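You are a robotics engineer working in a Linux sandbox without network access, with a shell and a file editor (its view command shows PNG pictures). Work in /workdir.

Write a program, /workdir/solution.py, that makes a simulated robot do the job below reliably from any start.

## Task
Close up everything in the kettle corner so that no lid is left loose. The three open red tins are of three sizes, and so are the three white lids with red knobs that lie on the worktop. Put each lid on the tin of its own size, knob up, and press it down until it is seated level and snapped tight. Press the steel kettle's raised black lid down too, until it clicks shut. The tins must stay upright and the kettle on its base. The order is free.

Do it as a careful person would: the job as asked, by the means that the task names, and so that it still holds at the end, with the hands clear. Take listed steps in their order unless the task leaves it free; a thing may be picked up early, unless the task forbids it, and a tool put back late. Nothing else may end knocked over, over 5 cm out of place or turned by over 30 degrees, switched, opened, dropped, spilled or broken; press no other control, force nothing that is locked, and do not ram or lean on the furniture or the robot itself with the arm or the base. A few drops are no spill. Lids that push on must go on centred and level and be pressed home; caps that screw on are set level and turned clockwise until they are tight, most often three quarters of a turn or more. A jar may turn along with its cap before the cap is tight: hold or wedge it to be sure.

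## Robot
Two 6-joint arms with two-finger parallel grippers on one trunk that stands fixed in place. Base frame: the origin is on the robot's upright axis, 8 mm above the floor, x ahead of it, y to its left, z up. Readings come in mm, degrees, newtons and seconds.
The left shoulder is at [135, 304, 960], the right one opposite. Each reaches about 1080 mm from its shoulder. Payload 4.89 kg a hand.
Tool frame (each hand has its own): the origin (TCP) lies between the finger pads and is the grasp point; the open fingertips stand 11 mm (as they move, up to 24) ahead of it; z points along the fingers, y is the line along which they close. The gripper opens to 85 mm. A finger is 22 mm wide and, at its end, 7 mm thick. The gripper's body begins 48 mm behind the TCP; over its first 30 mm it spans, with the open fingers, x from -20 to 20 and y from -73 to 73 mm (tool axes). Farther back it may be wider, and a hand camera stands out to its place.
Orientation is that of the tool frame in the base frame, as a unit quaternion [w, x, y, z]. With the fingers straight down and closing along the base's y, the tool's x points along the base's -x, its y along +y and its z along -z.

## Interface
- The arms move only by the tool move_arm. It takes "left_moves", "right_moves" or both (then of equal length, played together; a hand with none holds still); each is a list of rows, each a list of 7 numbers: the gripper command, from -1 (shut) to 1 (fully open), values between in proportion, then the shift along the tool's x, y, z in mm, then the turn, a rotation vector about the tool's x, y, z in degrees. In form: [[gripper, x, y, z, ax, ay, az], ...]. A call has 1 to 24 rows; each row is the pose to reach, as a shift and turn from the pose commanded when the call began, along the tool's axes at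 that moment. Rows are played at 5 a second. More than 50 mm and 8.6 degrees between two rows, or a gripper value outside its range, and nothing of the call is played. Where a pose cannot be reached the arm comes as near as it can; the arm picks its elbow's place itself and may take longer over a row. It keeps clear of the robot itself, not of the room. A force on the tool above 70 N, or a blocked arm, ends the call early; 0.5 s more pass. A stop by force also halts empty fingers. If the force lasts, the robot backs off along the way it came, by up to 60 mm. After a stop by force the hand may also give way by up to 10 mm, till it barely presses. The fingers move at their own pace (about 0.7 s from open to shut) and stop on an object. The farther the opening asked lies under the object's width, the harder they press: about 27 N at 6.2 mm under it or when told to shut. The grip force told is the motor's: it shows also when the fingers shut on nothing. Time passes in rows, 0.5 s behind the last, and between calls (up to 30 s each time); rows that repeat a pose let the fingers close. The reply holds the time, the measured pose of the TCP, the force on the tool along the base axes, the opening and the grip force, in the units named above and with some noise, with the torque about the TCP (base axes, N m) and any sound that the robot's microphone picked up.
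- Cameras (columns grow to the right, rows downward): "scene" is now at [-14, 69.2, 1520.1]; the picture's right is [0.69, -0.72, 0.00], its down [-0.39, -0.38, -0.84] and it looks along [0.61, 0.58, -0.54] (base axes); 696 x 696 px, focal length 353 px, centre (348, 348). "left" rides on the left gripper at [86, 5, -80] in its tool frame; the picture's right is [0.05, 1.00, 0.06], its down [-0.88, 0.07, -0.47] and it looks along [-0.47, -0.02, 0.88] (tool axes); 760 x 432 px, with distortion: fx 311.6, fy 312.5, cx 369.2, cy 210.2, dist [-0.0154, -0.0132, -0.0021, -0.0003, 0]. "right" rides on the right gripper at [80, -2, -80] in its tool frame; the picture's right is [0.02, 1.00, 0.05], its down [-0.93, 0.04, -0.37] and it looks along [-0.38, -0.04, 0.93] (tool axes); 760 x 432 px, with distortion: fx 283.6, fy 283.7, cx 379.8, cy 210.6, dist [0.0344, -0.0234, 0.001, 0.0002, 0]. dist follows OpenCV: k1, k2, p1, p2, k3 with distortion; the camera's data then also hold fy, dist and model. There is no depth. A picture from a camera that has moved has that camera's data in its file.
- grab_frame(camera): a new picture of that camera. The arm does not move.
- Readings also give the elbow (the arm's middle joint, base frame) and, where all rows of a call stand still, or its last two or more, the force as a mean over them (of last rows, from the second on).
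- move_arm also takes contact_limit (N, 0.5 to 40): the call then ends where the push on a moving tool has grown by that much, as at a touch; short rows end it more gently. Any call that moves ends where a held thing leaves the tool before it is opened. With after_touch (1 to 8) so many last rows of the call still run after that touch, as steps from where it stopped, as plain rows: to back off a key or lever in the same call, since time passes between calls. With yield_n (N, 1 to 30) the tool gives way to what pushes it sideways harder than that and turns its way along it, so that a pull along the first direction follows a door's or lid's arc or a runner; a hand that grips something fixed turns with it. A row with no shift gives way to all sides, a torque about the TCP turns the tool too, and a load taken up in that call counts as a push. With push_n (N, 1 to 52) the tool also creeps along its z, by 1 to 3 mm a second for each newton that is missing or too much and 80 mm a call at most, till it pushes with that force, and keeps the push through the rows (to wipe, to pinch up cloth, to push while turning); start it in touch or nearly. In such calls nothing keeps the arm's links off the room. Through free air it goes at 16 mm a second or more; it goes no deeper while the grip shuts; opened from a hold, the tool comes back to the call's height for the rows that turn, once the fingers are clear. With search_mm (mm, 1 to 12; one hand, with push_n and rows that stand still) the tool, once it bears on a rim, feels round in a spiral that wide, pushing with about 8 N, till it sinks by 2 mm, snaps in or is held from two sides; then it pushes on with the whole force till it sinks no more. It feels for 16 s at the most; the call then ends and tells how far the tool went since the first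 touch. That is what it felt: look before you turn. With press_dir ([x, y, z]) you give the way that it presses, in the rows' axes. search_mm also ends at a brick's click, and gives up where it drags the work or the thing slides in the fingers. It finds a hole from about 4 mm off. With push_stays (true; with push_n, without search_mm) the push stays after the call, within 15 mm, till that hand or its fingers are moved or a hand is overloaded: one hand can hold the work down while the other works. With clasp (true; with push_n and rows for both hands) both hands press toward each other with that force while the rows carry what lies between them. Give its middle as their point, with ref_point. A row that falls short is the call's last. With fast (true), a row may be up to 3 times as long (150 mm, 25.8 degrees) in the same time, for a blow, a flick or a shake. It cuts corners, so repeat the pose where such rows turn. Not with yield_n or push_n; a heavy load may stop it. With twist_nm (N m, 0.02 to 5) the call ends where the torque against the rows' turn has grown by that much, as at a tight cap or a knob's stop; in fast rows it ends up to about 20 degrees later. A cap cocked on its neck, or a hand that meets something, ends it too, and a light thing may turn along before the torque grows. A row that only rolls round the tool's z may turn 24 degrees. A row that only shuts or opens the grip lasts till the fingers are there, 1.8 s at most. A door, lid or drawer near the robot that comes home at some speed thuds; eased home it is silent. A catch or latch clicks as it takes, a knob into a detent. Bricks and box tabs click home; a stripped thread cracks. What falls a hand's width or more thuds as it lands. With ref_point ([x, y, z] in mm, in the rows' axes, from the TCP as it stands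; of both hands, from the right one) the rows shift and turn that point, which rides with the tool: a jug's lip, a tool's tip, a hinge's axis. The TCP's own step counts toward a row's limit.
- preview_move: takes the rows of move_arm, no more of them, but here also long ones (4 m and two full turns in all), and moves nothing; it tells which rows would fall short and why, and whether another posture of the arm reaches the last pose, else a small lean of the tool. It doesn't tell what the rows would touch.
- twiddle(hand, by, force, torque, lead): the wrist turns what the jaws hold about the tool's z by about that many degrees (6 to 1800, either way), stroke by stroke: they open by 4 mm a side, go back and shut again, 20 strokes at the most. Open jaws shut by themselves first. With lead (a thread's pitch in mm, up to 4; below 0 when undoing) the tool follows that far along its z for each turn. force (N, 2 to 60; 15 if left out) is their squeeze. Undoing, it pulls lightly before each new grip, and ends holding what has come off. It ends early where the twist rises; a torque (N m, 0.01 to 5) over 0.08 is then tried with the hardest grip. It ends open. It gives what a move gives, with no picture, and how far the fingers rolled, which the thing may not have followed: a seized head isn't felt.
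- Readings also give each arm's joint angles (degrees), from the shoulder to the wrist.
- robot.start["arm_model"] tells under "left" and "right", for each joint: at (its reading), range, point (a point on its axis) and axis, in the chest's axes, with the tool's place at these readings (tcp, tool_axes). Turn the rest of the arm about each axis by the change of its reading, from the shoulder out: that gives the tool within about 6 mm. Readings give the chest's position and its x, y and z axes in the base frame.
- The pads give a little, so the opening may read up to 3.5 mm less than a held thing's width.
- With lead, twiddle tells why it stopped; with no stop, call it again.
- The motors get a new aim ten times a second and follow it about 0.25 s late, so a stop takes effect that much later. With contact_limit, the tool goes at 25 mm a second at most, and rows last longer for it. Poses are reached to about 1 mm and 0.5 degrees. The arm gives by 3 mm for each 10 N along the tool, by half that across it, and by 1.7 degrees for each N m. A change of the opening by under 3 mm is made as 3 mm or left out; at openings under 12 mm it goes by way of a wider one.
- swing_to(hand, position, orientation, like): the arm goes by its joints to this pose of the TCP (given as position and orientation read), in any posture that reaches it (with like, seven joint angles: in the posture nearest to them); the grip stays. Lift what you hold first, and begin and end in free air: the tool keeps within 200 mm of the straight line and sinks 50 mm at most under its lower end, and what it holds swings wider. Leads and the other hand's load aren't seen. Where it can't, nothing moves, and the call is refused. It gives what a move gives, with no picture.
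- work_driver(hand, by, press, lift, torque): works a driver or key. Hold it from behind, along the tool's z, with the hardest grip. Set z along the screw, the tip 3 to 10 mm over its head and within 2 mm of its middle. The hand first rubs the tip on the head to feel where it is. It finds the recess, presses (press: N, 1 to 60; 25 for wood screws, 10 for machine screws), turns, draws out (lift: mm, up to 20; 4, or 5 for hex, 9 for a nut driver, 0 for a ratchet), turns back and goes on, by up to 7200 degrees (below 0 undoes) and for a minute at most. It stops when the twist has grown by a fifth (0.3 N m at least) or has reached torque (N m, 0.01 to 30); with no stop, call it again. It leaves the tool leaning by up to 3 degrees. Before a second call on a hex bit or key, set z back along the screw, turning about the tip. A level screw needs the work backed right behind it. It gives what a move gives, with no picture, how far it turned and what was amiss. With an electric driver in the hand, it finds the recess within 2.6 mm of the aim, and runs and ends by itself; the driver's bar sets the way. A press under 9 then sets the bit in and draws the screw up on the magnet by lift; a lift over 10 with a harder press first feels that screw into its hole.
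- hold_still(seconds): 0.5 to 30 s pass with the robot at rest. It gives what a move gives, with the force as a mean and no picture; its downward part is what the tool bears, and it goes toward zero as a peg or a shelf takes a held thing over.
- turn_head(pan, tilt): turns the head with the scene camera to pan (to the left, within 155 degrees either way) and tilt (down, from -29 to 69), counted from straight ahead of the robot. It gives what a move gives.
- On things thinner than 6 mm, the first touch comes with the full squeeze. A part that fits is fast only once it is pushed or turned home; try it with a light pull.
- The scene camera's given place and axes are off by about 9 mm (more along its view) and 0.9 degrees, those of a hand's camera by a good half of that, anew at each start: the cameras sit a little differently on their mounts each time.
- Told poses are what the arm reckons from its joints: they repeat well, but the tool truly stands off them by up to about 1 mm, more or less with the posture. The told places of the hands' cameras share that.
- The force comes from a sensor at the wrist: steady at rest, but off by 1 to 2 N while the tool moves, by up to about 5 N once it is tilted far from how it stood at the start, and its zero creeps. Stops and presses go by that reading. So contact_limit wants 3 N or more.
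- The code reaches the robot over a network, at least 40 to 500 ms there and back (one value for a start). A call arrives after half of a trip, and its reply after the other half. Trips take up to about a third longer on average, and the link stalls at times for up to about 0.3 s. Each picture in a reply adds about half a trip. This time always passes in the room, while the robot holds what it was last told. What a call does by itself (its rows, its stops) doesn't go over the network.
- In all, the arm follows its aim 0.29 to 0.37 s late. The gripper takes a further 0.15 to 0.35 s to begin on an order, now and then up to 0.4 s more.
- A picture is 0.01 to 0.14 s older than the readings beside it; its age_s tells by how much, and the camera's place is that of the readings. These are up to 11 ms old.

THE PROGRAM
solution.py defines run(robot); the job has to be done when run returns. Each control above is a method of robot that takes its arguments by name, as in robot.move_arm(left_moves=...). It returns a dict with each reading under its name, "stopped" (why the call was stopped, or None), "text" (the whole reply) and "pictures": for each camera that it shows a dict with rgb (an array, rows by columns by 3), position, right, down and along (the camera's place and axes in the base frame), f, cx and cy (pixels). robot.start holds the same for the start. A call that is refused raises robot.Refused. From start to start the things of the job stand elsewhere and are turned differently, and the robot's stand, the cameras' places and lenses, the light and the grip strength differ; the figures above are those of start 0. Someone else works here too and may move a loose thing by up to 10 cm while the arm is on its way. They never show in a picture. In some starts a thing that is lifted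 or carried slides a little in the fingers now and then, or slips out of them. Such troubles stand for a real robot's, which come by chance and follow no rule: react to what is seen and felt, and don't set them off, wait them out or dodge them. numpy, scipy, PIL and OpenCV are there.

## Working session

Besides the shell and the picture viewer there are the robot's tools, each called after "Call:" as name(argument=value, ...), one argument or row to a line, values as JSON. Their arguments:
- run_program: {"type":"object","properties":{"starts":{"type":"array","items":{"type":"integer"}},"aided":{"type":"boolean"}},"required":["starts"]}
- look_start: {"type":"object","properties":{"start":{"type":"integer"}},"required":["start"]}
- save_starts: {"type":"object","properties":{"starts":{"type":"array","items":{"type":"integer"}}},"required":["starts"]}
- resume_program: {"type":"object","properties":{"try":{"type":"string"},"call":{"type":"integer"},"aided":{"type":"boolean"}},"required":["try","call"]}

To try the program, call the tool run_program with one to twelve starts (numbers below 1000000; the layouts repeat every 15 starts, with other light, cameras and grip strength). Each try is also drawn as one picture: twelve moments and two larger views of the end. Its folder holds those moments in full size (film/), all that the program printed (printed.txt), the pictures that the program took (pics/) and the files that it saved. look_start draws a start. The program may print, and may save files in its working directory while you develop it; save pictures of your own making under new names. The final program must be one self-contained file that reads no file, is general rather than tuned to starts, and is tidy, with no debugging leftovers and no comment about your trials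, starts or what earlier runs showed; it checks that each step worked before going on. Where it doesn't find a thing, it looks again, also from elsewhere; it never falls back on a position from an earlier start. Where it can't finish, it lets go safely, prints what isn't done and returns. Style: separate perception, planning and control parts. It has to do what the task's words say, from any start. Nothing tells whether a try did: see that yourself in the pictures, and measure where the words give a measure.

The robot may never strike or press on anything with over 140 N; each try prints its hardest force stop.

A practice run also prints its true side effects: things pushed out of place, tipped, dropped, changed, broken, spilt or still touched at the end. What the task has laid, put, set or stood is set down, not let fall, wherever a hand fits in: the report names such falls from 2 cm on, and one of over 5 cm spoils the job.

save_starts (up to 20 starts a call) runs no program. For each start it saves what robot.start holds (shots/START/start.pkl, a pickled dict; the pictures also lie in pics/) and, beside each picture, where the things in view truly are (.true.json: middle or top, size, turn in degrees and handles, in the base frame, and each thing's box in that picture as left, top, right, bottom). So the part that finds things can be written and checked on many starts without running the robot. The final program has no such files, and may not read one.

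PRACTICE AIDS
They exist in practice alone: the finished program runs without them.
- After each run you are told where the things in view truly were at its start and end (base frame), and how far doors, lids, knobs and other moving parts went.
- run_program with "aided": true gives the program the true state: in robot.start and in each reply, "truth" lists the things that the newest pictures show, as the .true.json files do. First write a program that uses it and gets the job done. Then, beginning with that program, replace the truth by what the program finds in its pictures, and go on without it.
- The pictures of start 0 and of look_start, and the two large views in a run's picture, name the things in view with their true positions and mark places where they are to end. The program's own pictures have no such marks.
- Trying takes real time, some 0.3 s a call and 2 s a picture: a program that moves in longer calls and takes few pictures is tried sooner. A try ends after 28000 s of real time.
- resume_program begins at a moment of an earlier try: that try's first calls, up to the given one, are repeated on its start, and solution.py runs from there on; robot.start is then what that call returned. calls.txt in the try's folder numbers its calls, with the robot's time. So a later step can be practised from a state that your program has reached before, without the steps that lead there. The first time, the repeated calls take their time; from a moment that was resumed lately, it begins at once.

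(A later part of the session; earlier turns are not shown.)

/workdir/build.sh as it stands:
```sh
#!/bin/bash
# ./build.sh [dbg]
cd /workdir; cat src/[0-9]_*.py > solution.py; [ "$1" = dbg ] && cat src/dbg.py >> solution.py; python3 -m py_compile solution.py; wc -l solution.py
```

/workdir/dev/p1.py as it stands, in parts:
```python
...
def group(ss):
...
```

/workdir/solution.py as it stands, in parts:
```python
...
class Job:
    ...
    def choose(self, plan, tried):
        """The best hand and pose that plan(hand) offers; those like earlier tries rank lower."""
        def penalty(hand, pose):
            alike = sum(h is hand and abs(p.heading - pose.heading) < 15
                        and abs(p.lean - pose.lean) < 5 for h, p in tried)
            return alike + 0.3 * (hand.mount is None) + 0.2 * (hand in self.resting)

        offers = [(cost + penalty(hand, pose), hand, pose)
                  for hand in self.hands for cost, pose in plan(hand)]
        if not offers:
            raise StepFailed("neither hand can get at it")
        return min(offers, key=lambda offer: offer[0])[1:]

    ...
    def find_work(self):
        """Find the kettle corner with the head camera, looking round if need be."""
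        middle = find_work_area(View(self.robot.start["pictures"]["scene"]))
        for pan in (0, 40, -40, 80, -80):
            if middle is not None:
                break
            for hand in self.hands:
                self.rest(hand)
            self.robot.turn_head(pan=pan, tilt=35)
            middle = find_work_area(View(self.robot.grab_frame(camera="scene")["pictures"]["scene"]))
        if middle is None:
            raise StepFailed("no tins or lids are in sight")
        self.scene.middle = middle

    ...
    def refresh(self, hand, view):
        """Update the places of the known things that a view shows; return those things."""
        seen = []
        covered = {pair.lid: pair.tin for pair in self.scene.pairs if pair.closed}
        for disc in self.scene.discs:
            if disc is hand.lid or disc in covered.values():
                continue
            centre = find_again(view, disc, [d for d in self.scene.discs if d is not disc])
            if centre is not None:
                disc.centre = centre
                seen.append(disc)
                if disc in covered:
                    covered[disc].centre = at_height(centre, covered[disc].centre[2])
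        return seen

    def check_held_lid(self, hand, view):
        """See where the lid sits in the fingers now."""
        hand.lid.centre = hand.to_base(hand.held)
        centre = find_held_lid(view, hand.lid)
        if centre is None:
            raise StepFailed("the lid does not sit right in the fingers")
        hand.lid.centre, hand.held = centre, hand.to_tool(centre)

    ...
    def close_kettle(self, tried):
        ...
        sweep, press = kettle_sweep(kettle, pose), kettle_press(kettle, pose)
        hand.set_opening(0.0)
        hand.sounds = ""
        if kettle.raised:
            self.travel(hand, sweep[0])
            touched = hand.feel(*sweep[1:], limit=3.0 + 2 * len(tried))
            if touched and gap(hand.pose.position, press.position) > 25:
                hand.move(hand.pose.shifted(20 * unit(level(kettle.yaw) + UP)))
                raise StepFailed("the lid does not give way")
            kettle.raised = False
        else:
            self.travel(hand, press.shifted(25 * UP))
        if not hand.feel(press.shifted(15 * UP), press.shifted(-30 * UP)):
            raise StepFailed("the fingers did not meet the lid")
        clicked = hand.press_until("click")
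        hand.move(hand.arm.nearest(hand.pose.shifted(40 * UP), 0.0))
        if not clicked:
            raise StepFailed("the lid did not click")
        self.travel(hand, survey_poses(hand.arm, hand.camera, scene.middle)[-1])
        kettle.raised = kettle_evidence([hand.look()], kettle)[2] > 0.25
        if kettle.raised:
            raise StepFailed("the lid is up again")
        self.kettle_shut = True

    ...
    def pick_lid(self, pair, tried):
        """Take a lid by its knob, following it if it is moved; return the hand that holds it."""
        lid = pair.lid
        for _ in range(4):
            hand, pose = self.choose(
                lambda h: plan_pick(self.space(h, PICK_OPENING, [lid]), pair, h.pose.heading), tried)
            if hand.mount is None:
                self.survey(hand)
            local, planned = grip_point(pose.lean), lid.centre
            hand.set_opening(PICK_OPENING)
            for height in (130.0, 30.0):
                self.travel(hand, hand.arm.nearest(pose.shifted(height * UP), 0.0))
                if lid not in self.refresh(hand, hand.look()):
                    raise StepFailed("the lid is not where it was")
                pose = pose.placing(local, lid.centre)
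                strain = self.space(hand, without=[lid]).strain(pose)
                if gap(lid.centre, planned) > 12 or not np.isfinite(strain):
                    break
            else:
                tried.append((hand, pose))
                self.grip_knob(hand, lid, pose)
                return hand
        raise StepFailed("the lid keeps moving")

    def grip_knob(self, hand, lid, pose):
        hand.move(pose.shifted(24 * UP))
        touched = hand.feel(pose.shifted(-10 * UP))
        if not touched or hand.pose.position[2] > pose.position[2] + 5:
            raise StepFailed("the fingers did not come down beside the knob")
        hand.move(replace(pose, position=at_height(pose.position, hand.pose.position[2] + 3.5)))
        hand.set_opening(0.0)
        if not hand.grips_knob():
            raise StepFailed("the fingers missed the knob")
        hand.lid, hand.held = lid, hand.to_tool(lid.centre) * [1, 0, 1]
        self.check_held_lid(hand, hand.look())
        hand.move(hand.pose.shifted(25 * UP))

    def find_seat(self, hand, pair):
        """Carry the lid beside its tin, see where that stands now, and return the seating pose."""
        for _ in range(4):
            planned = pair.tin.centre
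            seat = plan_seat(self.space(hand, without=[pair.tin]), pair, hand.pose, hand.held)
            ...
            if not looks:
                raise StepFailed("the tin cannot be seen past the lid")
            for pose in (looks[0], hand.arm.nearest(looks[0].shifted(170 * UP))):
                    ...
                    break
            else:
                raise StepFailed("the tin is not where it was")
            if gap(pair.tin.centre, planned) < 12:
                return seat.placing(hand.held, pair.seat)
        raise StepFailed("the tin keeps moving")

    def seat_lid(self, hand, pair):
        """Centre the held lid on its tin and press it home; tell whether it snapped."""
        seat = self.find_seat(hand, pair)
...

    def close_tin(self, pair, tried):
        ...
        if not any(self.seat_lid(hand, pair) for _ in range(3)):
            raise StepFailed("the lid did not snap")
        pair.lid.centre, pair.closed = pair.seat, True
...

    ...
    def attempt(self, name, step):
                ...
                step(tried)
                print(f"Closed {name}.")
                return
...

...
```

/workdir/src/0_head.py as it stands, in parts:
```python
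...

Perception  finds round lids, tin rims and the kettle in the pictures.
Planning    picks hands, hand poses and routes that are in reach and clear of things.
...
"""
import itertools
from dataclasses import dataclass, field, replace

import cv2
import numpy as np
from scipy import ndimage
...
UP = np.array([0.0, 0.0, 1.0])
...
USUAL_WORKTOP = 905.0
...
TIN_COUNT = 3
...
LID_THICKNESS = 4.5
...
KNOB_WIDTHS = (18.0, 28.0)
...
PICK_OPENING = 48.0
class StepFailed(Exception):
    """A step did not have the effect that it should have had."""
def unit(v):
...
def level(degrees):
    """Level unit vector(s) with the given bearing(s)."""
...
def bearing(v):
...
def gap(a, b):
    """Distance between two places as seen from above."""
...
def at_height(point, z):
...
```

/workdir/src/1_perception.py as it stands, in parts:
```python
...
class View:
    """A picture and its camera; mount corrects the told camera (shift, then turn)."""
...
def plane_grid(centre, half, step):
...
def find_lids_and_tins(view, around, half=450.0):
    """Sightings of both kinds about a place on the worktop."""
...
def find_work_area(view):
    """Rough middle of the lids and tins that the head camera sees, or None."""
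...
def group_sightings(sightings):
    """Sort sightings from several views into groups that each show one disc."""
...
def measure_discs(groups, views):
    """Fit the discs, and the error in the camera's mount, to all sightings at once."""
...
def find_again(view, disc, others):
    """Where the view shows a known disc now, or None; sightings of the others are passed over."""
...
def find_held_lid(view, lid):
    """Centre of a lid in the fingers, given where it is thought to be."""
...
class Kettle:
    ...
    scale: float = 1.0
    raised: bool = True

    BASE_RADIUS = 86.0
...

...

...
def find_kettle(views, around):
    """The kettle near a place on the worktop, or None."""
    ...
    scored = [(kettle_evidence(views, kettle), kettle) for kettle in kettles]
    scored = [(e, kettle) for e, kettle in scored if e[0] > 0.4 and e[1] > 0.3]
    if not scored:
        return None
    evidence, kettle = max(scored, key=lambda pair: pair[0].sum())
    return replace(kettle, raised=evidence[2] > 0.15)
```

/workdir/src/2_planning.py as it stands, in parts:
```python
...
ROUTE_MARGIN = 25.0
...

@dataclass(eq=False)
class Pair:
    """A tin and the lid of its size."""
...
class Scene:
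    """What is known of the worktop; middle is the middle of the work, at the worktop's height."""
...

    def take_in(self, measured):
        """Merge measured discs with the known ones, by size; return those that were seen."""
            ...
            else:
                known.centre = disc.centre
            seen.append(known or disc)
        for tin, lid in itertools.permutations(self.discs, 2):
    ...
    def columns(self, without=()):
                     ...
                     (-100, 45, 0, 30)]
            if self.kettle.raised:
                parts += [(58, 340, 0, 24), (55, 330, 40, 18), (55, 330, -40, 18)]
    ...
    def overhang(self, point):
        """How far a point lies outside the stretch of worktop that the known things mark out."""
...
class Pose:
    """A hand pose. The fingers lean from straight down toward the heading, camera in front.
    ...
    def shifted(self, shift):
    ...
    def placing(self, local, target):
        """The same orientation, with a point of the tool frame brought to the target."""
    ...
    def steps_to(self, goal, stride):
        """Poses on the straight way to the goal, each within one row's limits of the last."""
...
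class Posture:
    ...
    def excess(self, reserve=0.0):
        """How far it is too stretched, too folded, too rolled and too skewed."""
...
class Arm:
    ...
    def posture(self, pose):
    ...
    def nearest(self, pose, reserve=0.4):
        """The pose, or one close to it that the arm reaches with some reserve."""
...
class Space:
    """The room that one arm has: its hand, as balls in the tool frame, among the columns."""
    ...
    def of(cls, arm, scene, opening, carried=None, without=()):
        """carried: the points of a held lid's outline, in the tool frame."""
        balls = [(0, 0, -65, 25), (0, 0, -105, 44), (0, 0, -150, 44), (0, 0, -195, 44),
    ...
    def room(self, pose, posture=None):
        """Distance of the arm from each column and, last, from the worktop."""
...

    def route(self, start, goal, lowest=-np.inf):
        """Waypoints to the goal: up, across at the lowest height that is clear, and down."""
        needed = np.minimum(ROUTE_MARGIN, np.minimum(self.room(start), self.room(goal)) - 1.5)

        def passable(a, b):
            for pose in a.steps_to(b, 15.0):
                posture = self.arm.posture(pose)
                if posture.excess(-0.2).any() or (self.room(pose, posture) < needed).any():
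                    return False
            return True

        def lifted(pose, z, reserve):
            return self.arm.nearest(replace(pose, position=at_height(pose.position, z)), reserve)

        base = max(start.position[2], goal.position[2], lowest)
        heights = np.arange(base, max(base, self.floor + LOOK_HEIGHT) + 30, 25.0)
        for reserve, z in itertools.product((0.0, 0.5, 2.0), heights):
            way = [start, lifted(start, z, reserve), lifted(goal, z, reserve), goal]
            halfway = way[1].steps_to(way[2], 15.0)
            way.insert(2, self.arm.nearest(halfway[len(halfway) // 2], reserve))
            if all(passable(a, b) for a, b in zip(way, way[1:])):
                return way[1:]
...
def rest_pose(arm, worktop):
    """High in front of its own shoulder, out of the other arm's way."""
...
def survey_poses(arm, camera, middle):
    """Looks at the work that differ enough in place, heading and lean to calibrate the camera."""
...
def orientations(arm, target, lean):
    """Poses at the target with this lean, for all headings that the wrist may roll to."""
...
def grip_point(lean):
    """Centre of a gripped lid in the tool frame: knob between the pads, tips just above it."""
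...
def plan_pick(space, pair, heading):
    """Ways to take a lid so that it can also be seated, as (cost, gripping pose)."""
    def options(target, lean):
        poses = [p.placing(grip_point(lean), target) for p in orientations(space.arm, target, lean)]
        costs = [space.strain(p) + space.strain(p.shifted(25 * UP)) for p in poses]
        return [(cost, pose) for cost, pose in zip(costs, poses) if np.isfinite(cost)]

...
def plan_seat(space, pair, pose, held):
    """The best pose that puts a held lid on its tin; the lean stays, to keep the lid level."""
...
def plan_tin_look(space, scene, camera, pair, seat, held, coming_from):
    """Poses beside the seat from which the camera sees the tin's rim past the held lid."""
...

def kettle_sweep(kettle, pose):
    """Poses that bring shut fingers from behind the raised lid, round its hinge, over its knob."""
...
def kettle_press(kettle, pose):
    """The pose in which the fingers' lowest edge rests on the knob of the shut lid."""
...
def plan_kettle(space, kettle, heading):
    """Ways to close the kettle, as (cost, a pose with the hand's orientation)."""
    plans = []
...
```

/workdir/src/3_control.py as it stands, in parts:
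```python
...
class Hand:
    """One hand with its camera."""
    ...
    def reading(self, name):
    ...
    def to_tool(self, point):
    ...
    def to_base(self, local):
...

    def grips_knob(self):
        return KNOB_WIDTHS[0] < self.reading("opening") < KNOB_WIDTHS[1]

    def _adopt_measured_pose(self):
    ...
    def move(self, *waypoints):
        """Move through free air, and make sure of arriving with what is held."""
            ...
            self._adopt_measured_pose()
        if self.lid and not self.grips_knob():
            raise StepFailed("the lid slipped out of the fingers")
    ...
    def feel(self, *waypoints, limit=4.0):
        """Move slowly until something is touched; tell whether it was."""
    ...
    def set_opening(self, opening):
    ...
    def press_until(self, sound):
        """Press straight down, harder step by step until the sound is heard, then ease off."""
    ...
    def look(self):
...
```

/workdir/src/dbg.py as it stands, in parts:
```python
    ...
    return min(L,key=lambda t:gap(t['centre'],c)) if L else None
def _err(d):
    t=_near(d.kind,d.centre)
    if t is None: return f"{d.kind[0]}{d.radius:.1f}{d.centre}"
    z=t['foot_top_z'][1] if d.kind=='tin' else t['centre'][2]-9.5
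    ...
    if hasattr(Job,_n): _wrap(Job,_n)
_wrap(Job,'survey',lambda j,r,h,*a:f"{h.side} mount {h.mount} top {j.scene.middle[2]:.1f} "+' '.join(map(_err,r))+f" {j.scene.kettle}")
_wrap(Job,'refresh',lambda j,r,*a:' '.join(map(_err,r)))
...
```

```bash
cd /workdir && python3 - <<'E'
def sub(p,*pairs):
    s=open(p).read()
    for a,b in pairs:
        assert s.count(a)==1,(p,a,s.count(a))
        s=s.replace(a,b)
    open(p,'w').write(s)
sub('src/1_perception.py',
('''@dataclass
class Kettle:''','''@dataclass(eq=False)
class Kettle:'''),
("    raised: bool = True\n","    shut: bool = False\n"),
('''    scored = [(e, kettle) for e, kettle in scored if e[0] > 0.4 and e[1] > 0.3]
    if not scored:
        return None
    evidence, kettle = max(scored, key=lambda pair: pair[0].sum())
    return replace(kettle, raised=evidence[2] > 0.15)
''','''    scored = [(e.sum(), kettle) for e, kettle in scored if e[0] > 0.4 and e[1] > 0.3]
    return max(scored, key=lambda entry: entry[0])[1] if scored else None
'''))
sub('src/2_planning.py',
('''    def take_in(self, measured):''','''    def relocate(self, disc, centre):
        """Note where a disc is now; a closed tin goes with its lid."""
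        disc.centre = centre
        for pair in self.pairs:
            if pair.closed and pair.lid is disc:
                pair.tin.centre = at_height(centre, pair.tin.centre[2])

    def take_in(self, measured):'''),
("                known.centre = disc.centre\n","                self.relocate(known, disc.centre)\n"),
("            if self.kettle.raised:","            if not self.kettle.shut:"),
('''        needed = np.minimum(ROUTE_MARGIN, np.minimum(self.room(start), self.room(goal)) - 1.5)
''','''        needed = np.minimum(ROUTE_MARGIN, np.minimum(self.room(start), self.room(goal)) - 1.5)
        excused = self.arm.posture(start).excess()
'''),
('''                if posture.excess(-0.2).any() or (self.room(pose, posture) < needed).any():
''','''                if any(posture.excess(-0.2) > excused) or any(self.room(pose, posture) < needed):
'''),
('''        def lifted(pose, z, reserve):
            return self.arm.nearest(replace(pose, position=at_height(pose.position, z)), reserve)

''',''),
('''        for reserve, z in itertools.product((0.0, 0.5, 2.0), heights):
            way = [start, lifted(start, z, reserve), lifted(goal, z, reserve), goal]
            halfway = way[1].steps_to(way[2], 15.0)
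            way.insert(2, self.arm.nearest(halfway[len(halfway) // 2], reserve))
''','''        for lean, reserve, z in itertools.product((0, 12, 24), (0.0, 0.5, 2.0), heights):
            a, b = (Pose(at_height(p.position, z), p.heading, p.lean + lean) for p in (start, goal))
            across = a.steps_to(b, 15.0)
            high = [self.arm.nearest(p, reserve) for p in (a, across[len(across) // 2], b)]
            way = [start, *high, goal]
'''),
("            if all(passable(a, b) for a, b in zip(way, way[1:])):","            if all(map(passable, way, way[1:])):"),
('''    def route(self, start''','''    def effort(self, pose):
        """The strain of coming down to a pose from above the tins."""
        strain = self.strain(pose)
        if np.isfinite(strain):
            strain += self.strain(pose.shifted(25 * UP))
            strain += min(self.strain(pose.shifted(130 * UP)), 4.0)
        return strain

    def route(self, start'''),
("        costs = [space.strain(p) + space.strain(p.shifted(25 * UP)) for p in poses]\n        return [(cost, pose) for cost, pose in zip(costs, poses) if np.isfinite(cost)]",
 "        return [(c, pose) for c, pose in zip(map(space.effort, poses), poses) if np.isfinite(c)]"),
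('''def kettle_sweep(''','''def plan_put_down(space, scene, pose, held):
    """The best pose that lays a held lid on a free spot among the things on the worktop."""
    def cost(option):
        return (space.effort(option) + gap(option.position, pose.position) / 300
                + abs(option.heading - pose.heading) / 150)

    spots = plane_grid(scene.middle + LID_THICKNESS * UP, 300.0, 30.0).reshape(-1, 3)
    options = [p.placing(held, spot) for spot in spots if not scene.overhang(spot)
               for p in [pose] + orientations(space.arm, spot, pose.lean)[::4]]
    best = min(options, key=cost, default=None)
    if best is None or not np.isfinite(cost(best)):
        raise StepFailed("there is no free spot for the lid")
    return best


def kettle_sweep('''),
('''        """carried: the points of a held lid's outline, in the tool frame."""''','''        """carried: points that cover a held lid, in the tool frame."""'''),
)
sub('src/3_control.py',
('''    def grips_knob(self):
        return KNOB_WIDTHS[0] < self.reading("opening") < KNOB_WIDTHS[1]
''','''    def holds_lid(self):
        return self.lid is not None and self.reading("opening") > 6
'''),
("        if self.lid and not self.grips_knob():","        if self.lid and not self.holds_lid():"))
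E
cat > src/4_job.py <<'E'
# ======================================================================================
# The job
# ======================================================================================

@contextmanager
def noting_failure(doing):
    """Print why the enclosed step failed, and carry on."""
    try:
        yield
    except StepFailed as failure:
        print(f"While {doing}: {failure}.")


class Job:
    ATTEMPTS = 6

    def __init__(self, robot):
        self.robot = robot
        self.hands = [Hand(robot, side) for side in ("left", "right")]
        self.resting = set()
        self.scene = Scene(USUAL_WORKTOP * UP)

    # ---- getting about ----

    def space(self, hand, opening=None, without=()):
        carried = None
        if hand.lid:
            outline = hand.lid.radius * level(np.arange(0, 360, 20.0)) @ hand.pose.axes
            carried = hand.held + np.vstack([outline, np.zeros(3)])
        return Space.of(hand.arm, self.scene,
                        hand.reading("opening") if opening is None else opening,
                        carried, (*without, hand.lid))

    def rest(self, hand):
        if hand not in self.resting:
            goal = rest_pose(hand.arm, self.scene.middle[2])
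            hand.move(*self.space(hand).route(hand.pose, goal))
            self.resting.add(hand)

    def travel(self, hand, goal):
        """Bring a hand to a pose, over the tins and with the other hand out of the way."""
        for other in self.hands:
            if other is not hand:
                self.rest(other)
        self.resting.discard(hand)
        lowest = -np.inf
        if gap(hand.pose.position, goal.position) > 60:
            lowest = max((d.centre[2] + 55 for d in self.scene.discs if d.kind == "tin"),
                         default=lowest)
        hand.move(*self.space(hand).route(hand.pose, goal, lowest))

    def choose(self, plan, tried):
        """The best hand and pose that plan(hand) offers; those like earlier tries rank lower."""
        def penalty(hand, pose):
            alike = sum(h is hand and abs(p.heading - pose.heading) < 15
                        and abs(p.lean - pose.lean) < 5 for h, p in tried)
            return alike + 0.3 * (hand.mount is None) + 0.2 * (hand in self.resting)

        offers = [(cost + penalty(hand, pose), hand, pose)
                  for hand in self.hands for cost, pose in plan(hand)]
        if not offers:
            raise StepFailed("neither hand can get at it")
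        return min(offers, key=lambda offer: offer[0])[1:]

    # ---- looking ----

    def find_work(self):
        """Find the kettle corner with the head camera, looking round if need be."""
        middle = find_work_area(View(self.robot.start["pictures"]["scene"]))
        for pan in (0, 40, -40, 80, -80):
            if middle is not None:
                break
            for hand in self.hands:
                self.rest(hand)
            self.robot.turn_head(pan=pan, tilt=35)
            reply = self.robot.grab_frame(camera="scene")
            middle = find_work_area(View(reply["pictures"]["scene"]))
        if middle is None:
            raise StepFailed("no tins or lids are in sight")
        self.scene.middle = middle

    def survey(self, hand, middle):
        """Measure all that a hand's camera sees from several places; return the things seen."""
        scene = self.scene
        views = []
        for pose in survey_poses(hand.arm, hand.camera, middle):
            with noting_failure("moving to look"):
                self.travel(hand, pose)
                hand.set_opening(0.0)
                views.append(hand.look())
        groups = group_sightings([s for view in views for s in find_lids_and_tins(view, middle)])
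        groups.sort(key=lambda group: views.index(group[-1].view))
        if sum(map(len, groups)) < 7:
            return []
        discs, hand.mount = measure_discs(groups, views)
        lids = [d.centre[2] - LID_THICKNESS for d in discs if d.kind == "lid"]
        if lids and not any(d.kind == "lid" for d in scene.discs):
            scene.middle = at_height(scene.middle, np.median(lids))
        seen = scene.take_in(discs)
        if scene.kettle is None or not scene.kettle.shut:
            kettle = find_kettle(views, at_height(middle, scene.middle[2]))
            if kettle is not None:
                scene.kettle = kettle
                seen.append(kettle)
        return seen

    def search(self, enough):
        """Survey from more and more places, with either hand, until enough has been seen."""
        scene = self.scene
        hands = sorted(self.hands, key=lambda h: (h in self.resting, gap(h.arm.base, scene.middle)))
        seen = set()
        for aside, hand in itertools.product((0, 170, -170), hands):
            middle = scene.middle + aside * level(bearing(scene.middle) + 90)
            if hand is hands[0] or gap(hand.arm.base, middle) < 1000:
                seen.update(self.survey(hand, middle))
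                if enough(seen):
                    return
        raise StepFailed("not all of the things can be found")

    def calibrate(self, hand):
        """A hand's first survey also shows how its camera really sits."""
        if hand.mount is None:
            self.survey(hand, self.scene.middle)

    def refresh(self, hand, view):
        """Update the places of the known things that a view shows; return those things."""
        scene = self.scene
        hidden = [hand.lid] + [pair.tin for pair in scene.pairs if pair.closed]
        seen = []
        for disc in scene.discs:
            if disc not in hidden:
                centre = find_again(view, disc, [d for d in scene.discs if d is not disc])
                if centre is not None:
                    scene.relocate(disc, centre)
                    seen.append(disc)
        return seen

    def check_held_lid(self, hand, view):
        """See where the lid sits in the fingers now."""
        hand.lid.centre = hand.to_base(hand.held)
        centre = find_held_lid(view, hand.lid)
        if centre is None:
            raise StepFailed("the lid does not sit right in the fingers")
        hand.lid.centre, hand.held = centre, hand.to_tool(centre)

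    # ---- the kettle ----

    def close_kettle(self, tried, again):
        """Fold the lid down from behind with shut fingers, and press it until it clicks."""
        scene = self.scene
        if again:
            self.search(lambda seen: scene.kettle in seen)
        hand, pose = self.choose(
            lambda h: plan_kettle(self.space(h, 0.0), scene.kettle, h.pose.heading), tried)
        tried.append((hand, pose))
        self.calibrate(hand)
        kettle = scene.kettle
        sweep, press = kettle_sweep(kettle, pose), kettle_press(kettle, pose)
        hand.set_opening(0.0)
        self.travel(hand, sweep[0])
        hand.sounds = ""
        touched = hand.feel(*sweep[1:], limit=4.0 + len(tried))
        if touched and gap(hand.pose.position, press.position) > 25:
            hand.move(hand.pose.shifted(20 * unit(level(kettle.yaw) + UP)))
            raise StepFailed("the lid does not give way")
        if not hand.feel(press.shifted(15 * UP), press.shifted(-30 * UP)):
            raise StepFailed("the fingers did not meet the lid")
        kettle.shut = hand.press_until("click")
        hand.move(hand.arm.nearest(hand.pose.shifted(40 * UP), 0.0))
        if not kettle.shut:
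            raise StepFailed("the lid did not click")

    # ---- the tins ----

    def pick_lid(self, pair, tried):
        """Take a lid by its knob, following it if it is moved; return the hand that holds it."""
        def plan(hand):
            return plan_pick(self.space(hand, PICK_OPENING, [lid]), pair, hand.pose.heading)

        lid = pair.lid
        for _ in range(4):
            hand, pose = self.choose(plan, tried)
            local, planned = grip_point(pose.lean), lid.centre
            self.calibrate(hand)
            hand.set_opening(PICK_OPENING)
            tried.append((hand, pose))
            for height in (130.0, 30.0):
                self.travel(hand, hand.arm.nearest(pose.shifted(height * UP), 0.0))
                if lid not in self.refresh(hand, hand.look()):
                    raise StepFailed("the lid is not where it was")
                pose = pose.placing(local, lid.centre)
                strain = self.space(hand, without=[lid]).strain(pose)
                if gap(lid.centre, planned) > 12 or not np.isfinite(strain):
                    tried.pop()
                    break
            else:
                self.grip_knob(hand, lid, pose)
                return hand
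        raise StepFailed("the lid keeps moving")

    def grip_knob(self, hand, lid, pose):
        """Feel for the lid's face, grip the knob just above it, and lift."""
        hand.move(pose.shifted(24 * UP))
        touched = hand.feel(pose.shifted(-10 * UP))
        if not touched or hand.pose.position[2] > pose.position[2] + 5:
            raise StepFailed("the fingers did not come down beside the knob")
        hand.move(replace(pose, position=at_height(pose.position, hand.pose.position[2] + 3.5)))
        hand.set_opening(0.0)
        if not KNOB_WIDTHS[0] < hand.reading("opening") < KNOB_WIDTHS[1]:
            raise StepFailed("the fingers missed the knob")
        hand.lid, hand.held = lid, hand.to_tool(lid.centre) * [1, 0, 1]
        self.check_held_lid(hand, hand.look())
        hand.move(hand.pose.shifted(25 * UP))

    def find_seat(self, hand, pair):
        """Carry the lid beside its tin, see where that stands now, and return the seating pose."""
        for _ in range(4):
            planned = pair.tin.centre
            seat = plan_seat(self.space(hand, without=[pair.tin]), pair, hand.pose, hand.held)
            looks = plan_tin_look(self.space(hand), self.scene, hand.camera, pair, seat, hand.held,
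                                  hand.pose.position)
            if not looks:
                raise StepFailed("the tin cannot be seen past the lid")
            for pose in (looks[0], hand.arm.nearest(looks[0].shifted(170 * UP))):
                self.travel(hand, pose)
                view = hand.look()
                self.check_held_lid(hand, view)
                if pair.tin in self.refresh(hand, view):
                    break
            else:
                raise StepFailed("the tin is not where it was")
            if gap(pair.tin.centre, planned) < 12:
                return seat.placing(hand.held, pair.seat)
        raise StepFailed("the tin keeps moving")

    def seat_lid(self, hand, pair):
        """Centre the held lid on its tin and press it home; tell whether it snapped."""
        seat = self.find_seat(hand, pair)
        hand.sounds = ""
        self.travel(hand, seat.shifted(12 * UP))
        self.check_held_lid(hand, hand.look())
        hand.move(hand.pose.shifted(pair.seat + 6 * UP - hand.to_base(hand.held)))
        goal = hand.pose.shifted(pair.seat - 10 * UP - hand.to_base(hand.held))
        if hand.feel(goal) and hand.holds_lid() and hand.press_until("snap"):
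            return True
        hand.move(seat.shifted(20 * UP))
        return False

    def close_tin(self, pair, tried, again):
        """Snap a lid onto its tin, let go, and see that it stays there."""
        if again:
            self.search(lambda seen: pair.lid in seen)
        hand = self.pick_lid(pair, tried)
        if not any(self.seat_lid(hand, pair) for _ in range(3)):
            raise StepFailed("the lid did not snap")
        pair.lid.centre, pair.closed, hand.lid = pair.seat, True, None
        self.let_go(hand)
        if (pair.lid not in self.refresh(hand, hand.look())
                and pair.tin in self.survey(hand, self.scene.middle)):
            pair.closed = False
            raise StepFailed("the lid did not stay on")

    # ---- letting go ----

    def put_down(self, hand):
        """Lay the held lid on a free spot or, failing that, on whatever is below it."""
        with noting_failure("putting a lid down"):
            pose = plan_put_down(self.space(hand, PICK_OPENING), self.scene, hand.pose, hand.held)
            self.travel(hand, pose.shifted(35 * UP))
        if hand.holds_lid():
            height = hand.to_base(hand.held)[2] - self.scene.middle[2]
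            hand.feel(hand.pose.shifted(-(height + 5) * UP))

    def let_go(self, hand):
        """Open the fingers, once what they hold is set down, and draw them up."""
        if hand.holds_lid():
            self.put_down(hand)
        if hand.lid:
            below = at_height(hand.to_base(hand.held), self.scene.middle[2] + LID_THICKNESS)
            hand.lid.centre, hand.lid = below, None
        hand.set_opening(PICK_OPENING)
        hand.move(*(hand.arm.nearest(hand.pose.shifted(up * UP), 0.0) for up in (25, 70)))

    def free_hands(self):
        for hand in self.hands:
            if hand not in self.resting:
                with noting_failure("letting go"):
                    self.let_go(hand)

    # ---- all of it ----

    def attempt(self, name, close, is_closed):
        """Try to close a thing, afresh after each failure, until it is closed."""
        tried = []
        for count in range(self.ATTEMPTS):
            with noting_failure(f"closing {name}"):
                close(tried, again=count > 0)
            if is_closed():
                print(f"Closed {name}.")
                return
            self.free_hands()

    def close_everything(self):
        """The largest tin goes first, so that no lid passes over a tin that it would fit into."""
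        scene = self.scene
        self.find_work()
        with noting_failure("looking round"):
            self.search(lambda seen: len(scene.pairs) >= TIN_COUNT and scene.kettle is not None)
        if scene.kettle is not None:
            self.attempt("the kettle", self.close_kettle, lambda: scene.kettle.shut)
        for pair in sorted(scene.pairs, key=lambda p: -p.lid.radius):
            self.attempt(pair.name, partial(self.close_tin, pair), lambda: pair.closed)

    def report(self):
        scene = self.scene
        still_open = [pair.name for pair in scene.pairs if not pair.closed]
        if len(scene.pairs) < TIN_COUNT:
            still_open.append(f"{TIN_COUNT - len(scene.pairs)} tin(s) not found with a lid")
        if scene.kettle is None or not scene.kettle.shut:
            still_open.append("the kettle")
        print(f"Not closed: {', '.join(still_open)}." if still_open else "Everything is closed.")

    def run(self):
        with noting_failure("finding the kettle corner"):
            self.close_everything()
        for hand in self.hands:
            with noting_failure("taking a hand back"):
                self.rest(hand)
        self.report()


def run(robot):
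    Job(robot).run()
E
python3 - <<'E'
p='/workdir/src/0_head.py'
s=open(p).read()
s=s.replace("import itertools\nfrom dataclasses import dataclass, field, replace\n","import itertools\nfrom contextlib import contextmanager\nfrom dataclasses import dataclass, field, replace\nfrom functools import partial\n")
open(p,'w').write(s)
p='/workdir/src/dbg.py'
s=open(p).read()
s=s.replace("def _err(d):\n","def _err(d):\n    if isinstance(d,Kettle): return f'K{d.foot} {d.yaw:.0f} {d.scale:.2f}'\n")
s=s.replace("if t is None: return","if t is None or gap(t['centre'],d.centre)>120: return")
s=s.replace('''+f" {j.scene.kettle}")''',")")
open(p,'w').write(s)
E
./build.sh dbg
cat > dev/sub.py <<'E'
def sub(p,*pairs):
    p='/workdir/src/'+p
    s=open(p).read()
    for a,b in pairs:
        assert s.count(a)==1,(p,a,s.count(a))
        s=s.replace(a,b)
    open(p,'w').write(s)
E
cat > dev/brief.sh <<'E'
#!/bin/bash
for d in /workdir/runs/$1*; do echo "== $(basename $d) surveys $(grep -c '= survey' $d/log.txt) seats $(grep -c '> seat_lid' $d/log.txt) $(grep -E 'choose' $d/log.txt | cut -d' ' -f6,8,10 | tr '\n' ';') N $(grep -E "snap|click" $d/log.txt | grep -o "push_n': [0-9]*" | cut -d' ' -f2| tr '\n' ' ') $(grep -o 'tilt[0-9]*' $d/log.txt | tr '\n' ' ')"; grep -E "TRUTH moved.*tin|out of reach|thud" $d/log.txt | cut -c1-200 | head -5;  grep STOP $d/log.txt | grep -v contact_limit | cut -c1-200|head -3; done
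E
chmod +x dev/brief.sh
```

```text
1339 solution.py
```

Call:
run_program(
  starts=[3,4,5,9,10,11,12,13,14],
  aided=true,
)

```text
start 3: the program ran to its end; ended at 216 s after 102 calls; force stops 0; side effects: none; picture: runs/009_start3/film.png
truly, at the start (base frame, mm): tea tin middle [607.0, 541.0, 959.0], turned -139.0 degrees; salt tin middle [411.0, 761.0, 951.0], turned -102.0 degrees; sugar tin middle [671.0, 396.0, 966.0], turned 131.0 degrees; kettle lid middle [636.0, 749.0, 1187.0], turned to 82.0 degrees (shut 0.0, open 82.0)
truly, at the end (base frame, mm): tea tin middle [607.0, 541.0, 959.0], turned -139.0 degrees; salt tin middle [411.0, 761.0, 951.0], turned -102.0 degrees; sugar tin middle [671.0, 396.0, 966.0], turned 131.0 degrees; kettle lid middle [685.0, 747.0, 1131.0], turned to -0.0 degrees (shut 0.0, open 82.0); sugar tin lid middle [671.0, 396.0, 1041.0], turned 179.0 degrees
truly, parts that move: kettle lid turns from 0 (shut) to 82 (open) degrees: 82 at the start, -0 to 82 on the way, -0 at the end; coffee maker lid turns from 0 (shut) to 95 (open) degrees: -0 at the start, -0 to -0 on the way, -0 at the end; front right hob knob turns from 0 (shut) to 180 (open) degrees: 0 at the start, 0 to 0 on the way, 0 at the end; back right hob knob turns from 0 (shut) to 180 (open) degrees: 0 at the start, 0 to 0 on the way, 0 at the end; kettle switch turns from 0 (shut) to 14 (open) degrees: 0 at the start, 0 to 0 on the way, 0 at the end; top cutlery unit drawer slides from 0 (shut) to 475 (open) mm: 0 at the start, 0 to 0 on the way, 0 at the end; second cutlery unit drawer slides from 0 (shut) to 475 (open) mm: 0 at the start, 0 to 0 on the way, 0 at the end; toaster browning dial turns from 0 (shut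) to 250 (open) degrees: 100 at the start, 100 to 100 on the way, 100 at the end
Closed the kettle.
Closed the tin of about 100 mm.
Closed the tin of about 90 mm.
Closed the tin of about 80 mm.
Everything is closed.

start 4: the program ran to its end; ended at 259 s after 121 calls; force stops 0; side effects: none; picture: runs/009_start4/film.png
truly, at the start (base frame, mm): tea tin middle [834.0, 166.0, 958.0], turned -174.0 degrees; salt tin middle [874.0, 361.0, 951.0], turned -36.0 degrees; sugar tin middle [764.0, -204.0, 966.0], turned -86.0 degrees; kettle lid middle [1008.0, 154.0, 1187.0], turned to 82.0 degrees (shut 0.0, open 82.0)
truly, at the end (base frame, mm): tea tin middle [834.0, 166.0, 958.0], turned -174.0 degrees; salt tin middle [874.0, 361.0, 951.0], turned -36.0 degrees; sugar tin middle [763.0, -203.0, 966.0], turned -85.0 degrees; kettle lid middle [1042.0, 118.0, 1131.0], turned to -0.0 degrees (shut 0.0, open 82.0)
truly, parts that move: kettle lid turns from 0 (shut) to 82 (open) degrees: 82 at the start, -0 to 82 on the way, -0 at the end; coffee maker lid turns from 0 (shut) to 95 (open) degrees: -0 at the start, -0 to -0 on the way, -0 at the end; kettle switch turns from 0 (shut) to 14 (open) degrees: 0 at the start, 0 to 0 on the way, 0 at the end; coffee maker switch turns from -18 (shut) to 18 (open) degrees: -18 at the start, -18 to -18 on the way, -18 at the end; top cutlery unit drawer slides from 0 (shut) to 475 (open) mm: 0 at the start, 0 to 0 on the way, 0 at the end; second cutlery unit drawer slides from 0 (shut) to 475 (open) mm: 0 at the start, 0 to 0 on the way, 0 at the end; toaster cancel button slides from 0 (shut) to 2 (open) mm: -0 at the start, -0 to -0 on the way, -0 at the end; toaster browning dial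 turns from 0 (shut) to 250 (open) degrees: 100 at the start, 100 to 100 on the way, 100 at the end
Closed the kettle.
Closed the tin of about 100 mm.
Closed the tin of about 90 mm.
Closed the tin of about 80 mm.
Everything is closed.

start 5: the program ran to its end; ended at 158 s after 88 calls; force stops 0; side effects: none; picture: runs/009_start5/film.png
truly, at the start (base frame, mm): tea tin middle [587.0, -547.0, 956.0], turned 149.0 degrees; salt tin middle [719.0, -337.0, 948.0], turned -56.0 degrees; sugar tin middle [408.0, -673.0, 963.0], turned -45.0 degrees; kettle lid middle [718.0, -659.0, 1184.0], turned to 82.0 degrees (shut 0.0, open 82.0)
truly, at the end (base frame, mm): tea tin middle [587.0, -546.0, 956.0], turned 149.0 degrees; salt tin middle [719.0, -337.0, 948.0], turned -56.0 degrees; sugar tin middle [408.0, -673.0, 963.0], turned -45.0 degrees; kettle lid middle [716.0, -707.0, 1128.0], turned to -0.0 degrees (shut 0.0, open 82.0); tea tin lid middle [587.0, -546.0, 1023.0], turned 117.0 degrees
truly, parts that move: kettle lid turns from 0 (shut) to 82 (open) degrees: 82 at the start, -0 to 82 on the way, -0 at the end; coffee maker lid turns from 0 (shut) to 95 (open) degrees: -0 at the start, -0 to -0 on the way, -0 at the end; kettle switch turns from 0 (shut) to 14 (open) degrees: 0 at the start, 0 to 0 on the way, 0 at the end; front right hob knob turns from 0 (shut) to 180 (open) degrees: 0 at the start, 0 to 0 on the way, 0 at the end; coffee maker switch turns from -18 (shut) to 18 (open) degrees: -18 at the start, -18 to -18 on the way, -18 at the end; top cutlery unit drawer slides from 0 (shut) to 475 (open) mm: 0 at the start, 0 to 0 on the way, 0 at the end; second cutlery unit drawer slides from 0 (shut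) to 475 (open) mm: 0 at the start, 0 to 0 on the way, 0 at the end; back right hob knob turns from 0 (shut) to 180 (open) degrees: 0 at the start, 0 to 0 on the way, 0 at the end
Closed the kettle.
Closed the tin of about 100 mm.
Closed the tin of about 90 mm.
Closed the tin of about 80 mm.
Everything is closed.

start 9: the program ran to its end; ended at 231 s after 107 calls; force stops 0; side effects: none; picture: runs/009_start9/film.png
truly, at the start (base frame, mm): tea tin middle [804.0, 17.0, 964.0], turned 177.0 degrees; salt tin middle [813.0, 167.0, 956.0], turned 36.0 degrees; sugar tin middle [699.0, -393.0, 971.0], turned -159.0 degrees; kettle lid middle [982.0, -72.0, 1192.0], turned to 82.0 degrees (shut 0.0, open 82.0)
truly, at the end (base frame, mm): tea tin middle [803.0, 17.0, 964.0], turned 176.0 degrees; salt tin middle [813.0, 167.0, 956.0], turned 36.0 degrees; sugar tin middle [699.0, -394.0, 971.0], turned -159.0 degrees; kettle lid middle [1011.0, -111.0, 1136.0], turned to -0.0 degrees (shut 0.0, open 82.0)
truly, parts that move: kettle lid turns from 0 (shut) to 82 (open) degrees: 82 at the start, -0 to 82 on the way, -0 at the end; kettle switch turns from 0 (shut) to 14 (open) degrees: 0 at the start, 0 to 0 on the way, 0 at the end; top cutlery unit drawer slides from 0 (shut) to 475 (open) mm: 0 at the start, 0 to 0 on the way, 0 at the end; coffee maker lid turns from 0 (shut) to 95 (open) degrees: -0 at the start, -0 to -0 on the way, -0 at the end; coffee maker switch turns from -18 (shut) to 18 (open) degrees: -18 at the start, -18 to -18 on the way, -18 at the end; second cutlery unit drawer slides from 0 (shut) to 475 (open) mm: 0 at the start, 0 to 0 on the way, 0 at the end; toaster browning dial turns from 0 (shut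) to 250 (open) degrees: 100 at the start, 100 to 100 on the way, 100 at the end; toaster lever slides from 0 (shut) to 72 (open) mm: -0 at the start, -0 to -0 on the way, -0 at the end
Closed the kettle.
Closed the tin of about 100 mm.
Closed the tin of about 90 mm.
Closed the tin of about 80 mm.
Everything is closed.

start 10: the program ran to its end; ended at 267 s after 143 calls; force stops 0; side effects: none; picture: runs/009_start10/film.png
truly, at the start (base frame, mm): tea tin middle [808.0, -90.0, 958.0], turned 166.0 degrees; salt tin middle [901.0, 126.0, 950.0], turned -95.0 degrees; sugar tin middle [698.0, -419.0, 965.0], turned -76.0 degrees; kettle lid middle [987.0, -103.0, 1186.0], turned to 82.0 degrees (shut 0.0, open 82.0)
truly, at the end (base frame, mm): tea tin middle [808.0, -90.0, 958.0], turned 166.0 degrees; salt tin middle [901.0, 126.0, 950.0], turned -95.0 degrees; sugar tin middle [697.0, -420.0, 965.0], turned -76.0 degrees; kettle lid middle [1012.0, -145.0, 1130.0], turned to -0.0 degrees (shut 0.0, open 82.0)
truly, parts that move: kettle lid turns from 0 (shut) to 82 (open) degrees: 82 at the start, -0 to 82 on the way, -0 at the end; coffee maker lid turns from 0 (shut) to 95 (open) degrees: -0 at the start, -0 to -0 on the way, -0 at the end; kettle switch turns from 0 (shut) to 14 (open) degrees: 0 at the start, 0 to 0 on the way, 0 at the end; top cutlery unit drawer slides from 0 (shut) to 475 (open) mm: 0 at the start, 0 to 0 on the way, 0 at the end; coffee maker switch turns from -18 (shut) to 18 (open) degrees: -18 at the start, -18 to -18 on the way, -18 at the end; second cutlery unit drawer slides from 0 (shut) to 475 (open) mm: 0 at the start, 0 to 0 on the way, 0 at the end; toaster cancel button slides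 from 0 (shut) to 2 (open) mm: -0 at the start, -0 to -0 on the way, -0 at the end; toaster browning dial turns from 0 (shut) to 250 (open) degrees: 100 at the start, 100 to 100 on the way, 100 at the end
Closed the kettle.
Closed the tin of about 100 mm.
Closed the tin of about 90 mm.
While closing the tin of about 80 mm: neither hand can get at it.
While closing the tin of about 80 mm: neither hand can get at it.
While closing the tin of about 80 mm: neither hand can get at it.
While closing the tin of about 80 mm: neither hand can get at it.
While closing the tin of about 80 mm: neither hand can get at it.
While closing the tin of about 80 mm: neither hand can get at it.
Not closed: the tin of about 80 mm.

start 11: the program ran to its end; ended at 163 s after 89 calls; force stops 0; side effects: none; picture: runs/009_start11/film.png
truly, at the start (base frame, mm): tea tin middle [311.0, 689.0, 967.0], turned 52.0 degrees; salt tin middle [437.0, 789.0, 960.0], turned 132.0 degrees; sugar tin middle [640.0, 341.0, 975.0], turned 5.0 degrees; kettle lid middle [682.0, 718.0, 1196.0], turned to 82.0 degrees (shut 0.0, open 82.0); tea tin lid middle [388.0, 580.0, 929.0], turned -108.0 degrees; sugar tin lid middle [500.0, 470.0, 929.0], turned -94.0 degrees
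truly, at the end (base frame, mm): tea tin middle [311.0, 689.0, 967.0], turned 52.0 degrees; salt tin middle [438.0, 790.0, 960.0], turned 132.0 degrees; sugar tin middle [640.0, 341.0, 975.0], turned 5.0 degrees; kettle lid middle [730.0, 713.0, 1140.0], turned to -0.0 degrees (shut 0.0, open 82.0); sugar tin lid middle [640.0, 341.0, 1049.0], turned -94.0 degrees
truly, parts that move: kettle lid turns from 0 (shut) to 82 (open) degrees: 82 at the start, -0 to 82 on the way, -0 at the end; front right hob knob turns from 0 (shut) to 180 (open) degrees: 0 at the start, 0 to 0 on the way, 0 at the end; kettle switch turns from 0 (shut) to 14 (open) degrees: 0 at the start, 0 to 0 on the way, 0 at the end; coffee maker lid turns from 0 (shut) to 95 (open) degrees: -0 at the start, -0 to -0 on the way, -0 at the end; coffee maker switch turns from -18 (shut) to 18 (open) degrees: -18 at the start, -18 to -18 on the way, -18 at the end; top cutlery unit drawer slides from 0 (shut) to 475 (open) mm: 0 at the start, 0 to 0 on the way, 0 at the end; second cutlery unit drawer slides from 0 (shut) to 475 (open) mm: 0 at the start, 0 to 0 on the way, 0 at the end; back right hob knob turns from 0 (shut) to 180 (open) degrees: 0 at the start, 0 to 0 on the way, 0 at the end
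Closed the kettle.
Closed the tin of about 100 mm.
Closed the tin of about 90 mm.
Closed the tin of about 80 mm.
Everything is closed.

start 12: the program ran to its end; ended at 216 s after 107 calls; force stops 0; side effects: none; picture: runs/009_start12/film.png
truly, at the start (base frame, mm): tea tin middle [806.0, -38.0, 963.0], turned -167.0 degrees; salt tin middle [831.0, 138.0, 955.0], turned -53.0 degrees; sugar tin middle [709.0, -276.0, 970.0], turned -6.0 degrees; kettle lid middle [986.0, -47.0, 1191.0], turned to 82.0 degrees (shut 0.0, open 82.0)
truly, at the end (base frame, mm): tea tin middle [805.0, -39.0, 963.0], turned -167.0 degrees; salt tin middle [831.0, 140.0, 955.0], turned -53.0 degrees; sugar tin middle [709.0, -276.0, 970.0], turned -6.0 degrees; kettle lid middle [1015.0, -87.0, 1135.0], turned to -0.0 degrees (shut 0.0, open 82.0)
truly, parts that move: kettle lid turns from 0 (shut) to 82 (open) degrees: 82 at the start, -0 to 82 on the way, -0 at the end; coffee maker lid turns from 0 (shut) to 95 (open) degrees: -0 at the start, -0 to -0 on the way, -0 at the end; kettle switch turns from 0 (shut) to 14 (open) degrees: 0 at the start, 0 to 0 on the way, 0 at the end; top cutlery unit drawer slides from 0 (shut) to 475 (open) mm: 0 at the start, 0 to 0 on the way, 0 at the end; coffee maker switch turns from -18 (shut) to 18 (open) degrees: -18 at the start, -18 to -18 on the way, -18 at the end; second cutlery unit drawer slides from 0 (shut) to 475 (open) mm: 0 at the start, 0 to 0 on the way, 0 at the end; toaster cancel button slides from 0 (shut) to 2 (open) mm: -0 at the start, -0 to -0 on the way, -0 at the end; front right hob knob turns from 0 (shut) to 180 (open) degrees: 0 at the start, 0 to 0 on the way, 0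 at the end
Closed the kettle.
Closed the tin of about 100 mm.
Closed the tin of about 90 mm.
Closed the tin of about 80 mm.
Everything is closed.

start 13: the program ran to its end; ended at 218 s after 107 calls; force stops 0; side effects: none; picture: runs/009_start13/film.png
truly, at the start (base frame, mm): tea tin middle [815.0, -96.0, 968.0], turned 175.0 degrees; salt tin middle [827.0, 128.0, 960.0], turned -101.0 degrees; sugar tin middle [625.0, -410.0, 975.0], turned -11.0 degrees; kettle lid middle [984.0, -141.0, 1196.0], turned to 82.0 degrees (shut 0.0, open 82.0)
truly, at the end (base frame, mm): tea tin middle [814.0, -95.0, 968.0], turned 175.0 degrees; salt tin middle [826.0, 127.0, 960.0], turned -100.0 degrees; sugar tin middle [625.0, -410.0, 975.0], turned -11.0 degrees; kettle lid middle [1010.0, -182.0, 1140.0], turned to -0.0 degrees (shut 0.0, open 82.0); sugar tin lid middle [625.0, -410.0, 1049.0], turned -132.0 degrees
truly, parts that move: kettle lid turns from 0 (shut) to 82 (open) degrees: 82 at the start, -0 to 82 on the way, -0 at the end; coffee maker lid turns from 0 (shut) to 95 (open) degrees: -0 at the start, -0 to -0 on the way, -0 at the end; kettle switch turns from 0 (shut) to 14 (open) degrees: 0 at the start, 0 to 0 on the way, 0 at the end; top cutlery unit drawer slides from 0 (shut) to 475 (open) mm: 0 at the start, 0 to 0 on the way, 0 at the end; coffee maker switch turns from -18 (shut) to 18 (open) degrees: -18 at the start, -18 to -18 on the way, -18 at the end; second cutlery unit drawer slides from 0 (shut) to 475 (open) mm: 0 at the start, 0 to 0 on the way, 0 at the end; toaster cancel button slides from 0 (shut) to 2 (open) mm: -0 at the start, -0 to -0 on the way, -0 at the end; toaster browning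 dial turns from 0 (shut) to 250 (open) degrees: 100 at the start, 100 to 100 on the way, 100 at the end
Closed the kettle.
Closed the tin of about 100 mm.
Closed the tin of about 90 mm.
Closed the tin of about 80 mm.
Everything is closed.

start 14: the program ran to its end; ended at 254 s after 111 calls; force stops 0; side effects: none; picture: runs/009_start14/film.png
truly, at the start (base frame, mm): tea tin middle [817.0, -77.0, 965.0], turned 177.0 degrees; salt tin middle [667.0, 145.0, 957.0], turned 67.0 degrees; sugar tin middle [719.0, -335.0, 972.0], turned -88.0 degrees; kettle lid middle [988.0, -116.0, 1193.0], turned to 82.0 degrees (shut 0.0, open 82.0)
truly, at the end (base frame, mm): tea tin middle [817.0, -77.0, 965.0], turned 177.0 degrees; salt tin middle [666.0, 145.0, 957.0], turned 67.0 degrees; sugar tin middle [719.0, -335.0, 972.0], turned -88.0 degrees; kettle lid middle [1015.0, -156.0, 1137.0], turned to -0.0 degrees (shut 0.0, open 82.0)
truly, parts that move: kettle lid turns from 0 (shut) to 82 (open) degrees: 82 at the start, -0 to 82 on the way, -0 at the end; coffee maker lid turns from 0 (shut) to 95 (open) degrees: -0 at the start, -0 to -0 on the way, -0 at the end; kettle switch turns from 0 (shut) to 14 (open) degrees: 0 at the start, 0 to 0 on the way, 0 at the end; coffee maker switch turns from -18 (shut) to 18 (open) degrees: -18 at the start, -18 to -18 on the way, -18 at the end; top cutlery unit drawer slides from 0 (shut) to 475 (open) mm: 0 at the start, 0 to 0 on the way, 0 at the end; second cutlery unit drawer slides from 0 (shut) to 475 (open) mm: 0 at the start, 0 to 0 on the way, 0 at the end; toaster cancel button slides from 0 (shut) to 2 (open) mm: -0 at the start, -0 to -0 on the way, -0 at the end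; front right hob knob turns from 0 (shut) to 180 (open) degrees: 0 at the start, 0 to 0 on the way, 0 at the end
Closed the kettle.
Closed the tin of about 100 mm.
Closed the tin of about 90 mm.
Closed the tin of about 80 mm.
Everything is closed.
```

```bash
cd /workdir && dev/brief.sh 009
```

```text
== 009_start10 surveys 6 seats 2 right 346 60;right 325 24;right 336 24; N 10 20 20  
== 009_start11 surveys 1 seats 3 left 64 40;left 77 24;left 136 24;left 192 24; N 20 10 20 20  tilt3 tilt2 
== 009_start12 surveys 2 seats 3 right 349 70;right 329 24;right 348 24;left 325 36; N 20 20 20  tilt5 
== 009_start13 surveys 2 seats 3 right 344 60;right 323 24;right 334 24;left 309 42; N 20 10 20 20  tilt2 tilt2 
== 009_start14 surveys 2 seats 3 right 345 60;right 334 24;right 55 24;left 320 42; N 20 20 20 20  tilt1 
== 009_start3 surveys 2 seats 3 left 67 40;left 88 24;left 153 24;left 197 24; N 20 10 20 20  
== 009_start4 surveys 2 seats 4 left 323 70;right 317 24;left 34 24;left 27 24; N 20 20 10 20  tilt4 tilt7 tilt1 
== 009_start5 surveys 1 seats 3 right 306 40;right 267 24;right 265 24;right 265 24; N 10 20 20  tilt7 tilt7 
== 009_start9 surveys 2 seats 3 right 348 70;right 325 24;right 346 30;left 323 36; N 10 20 20 20  tilt4 tilt4 
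```

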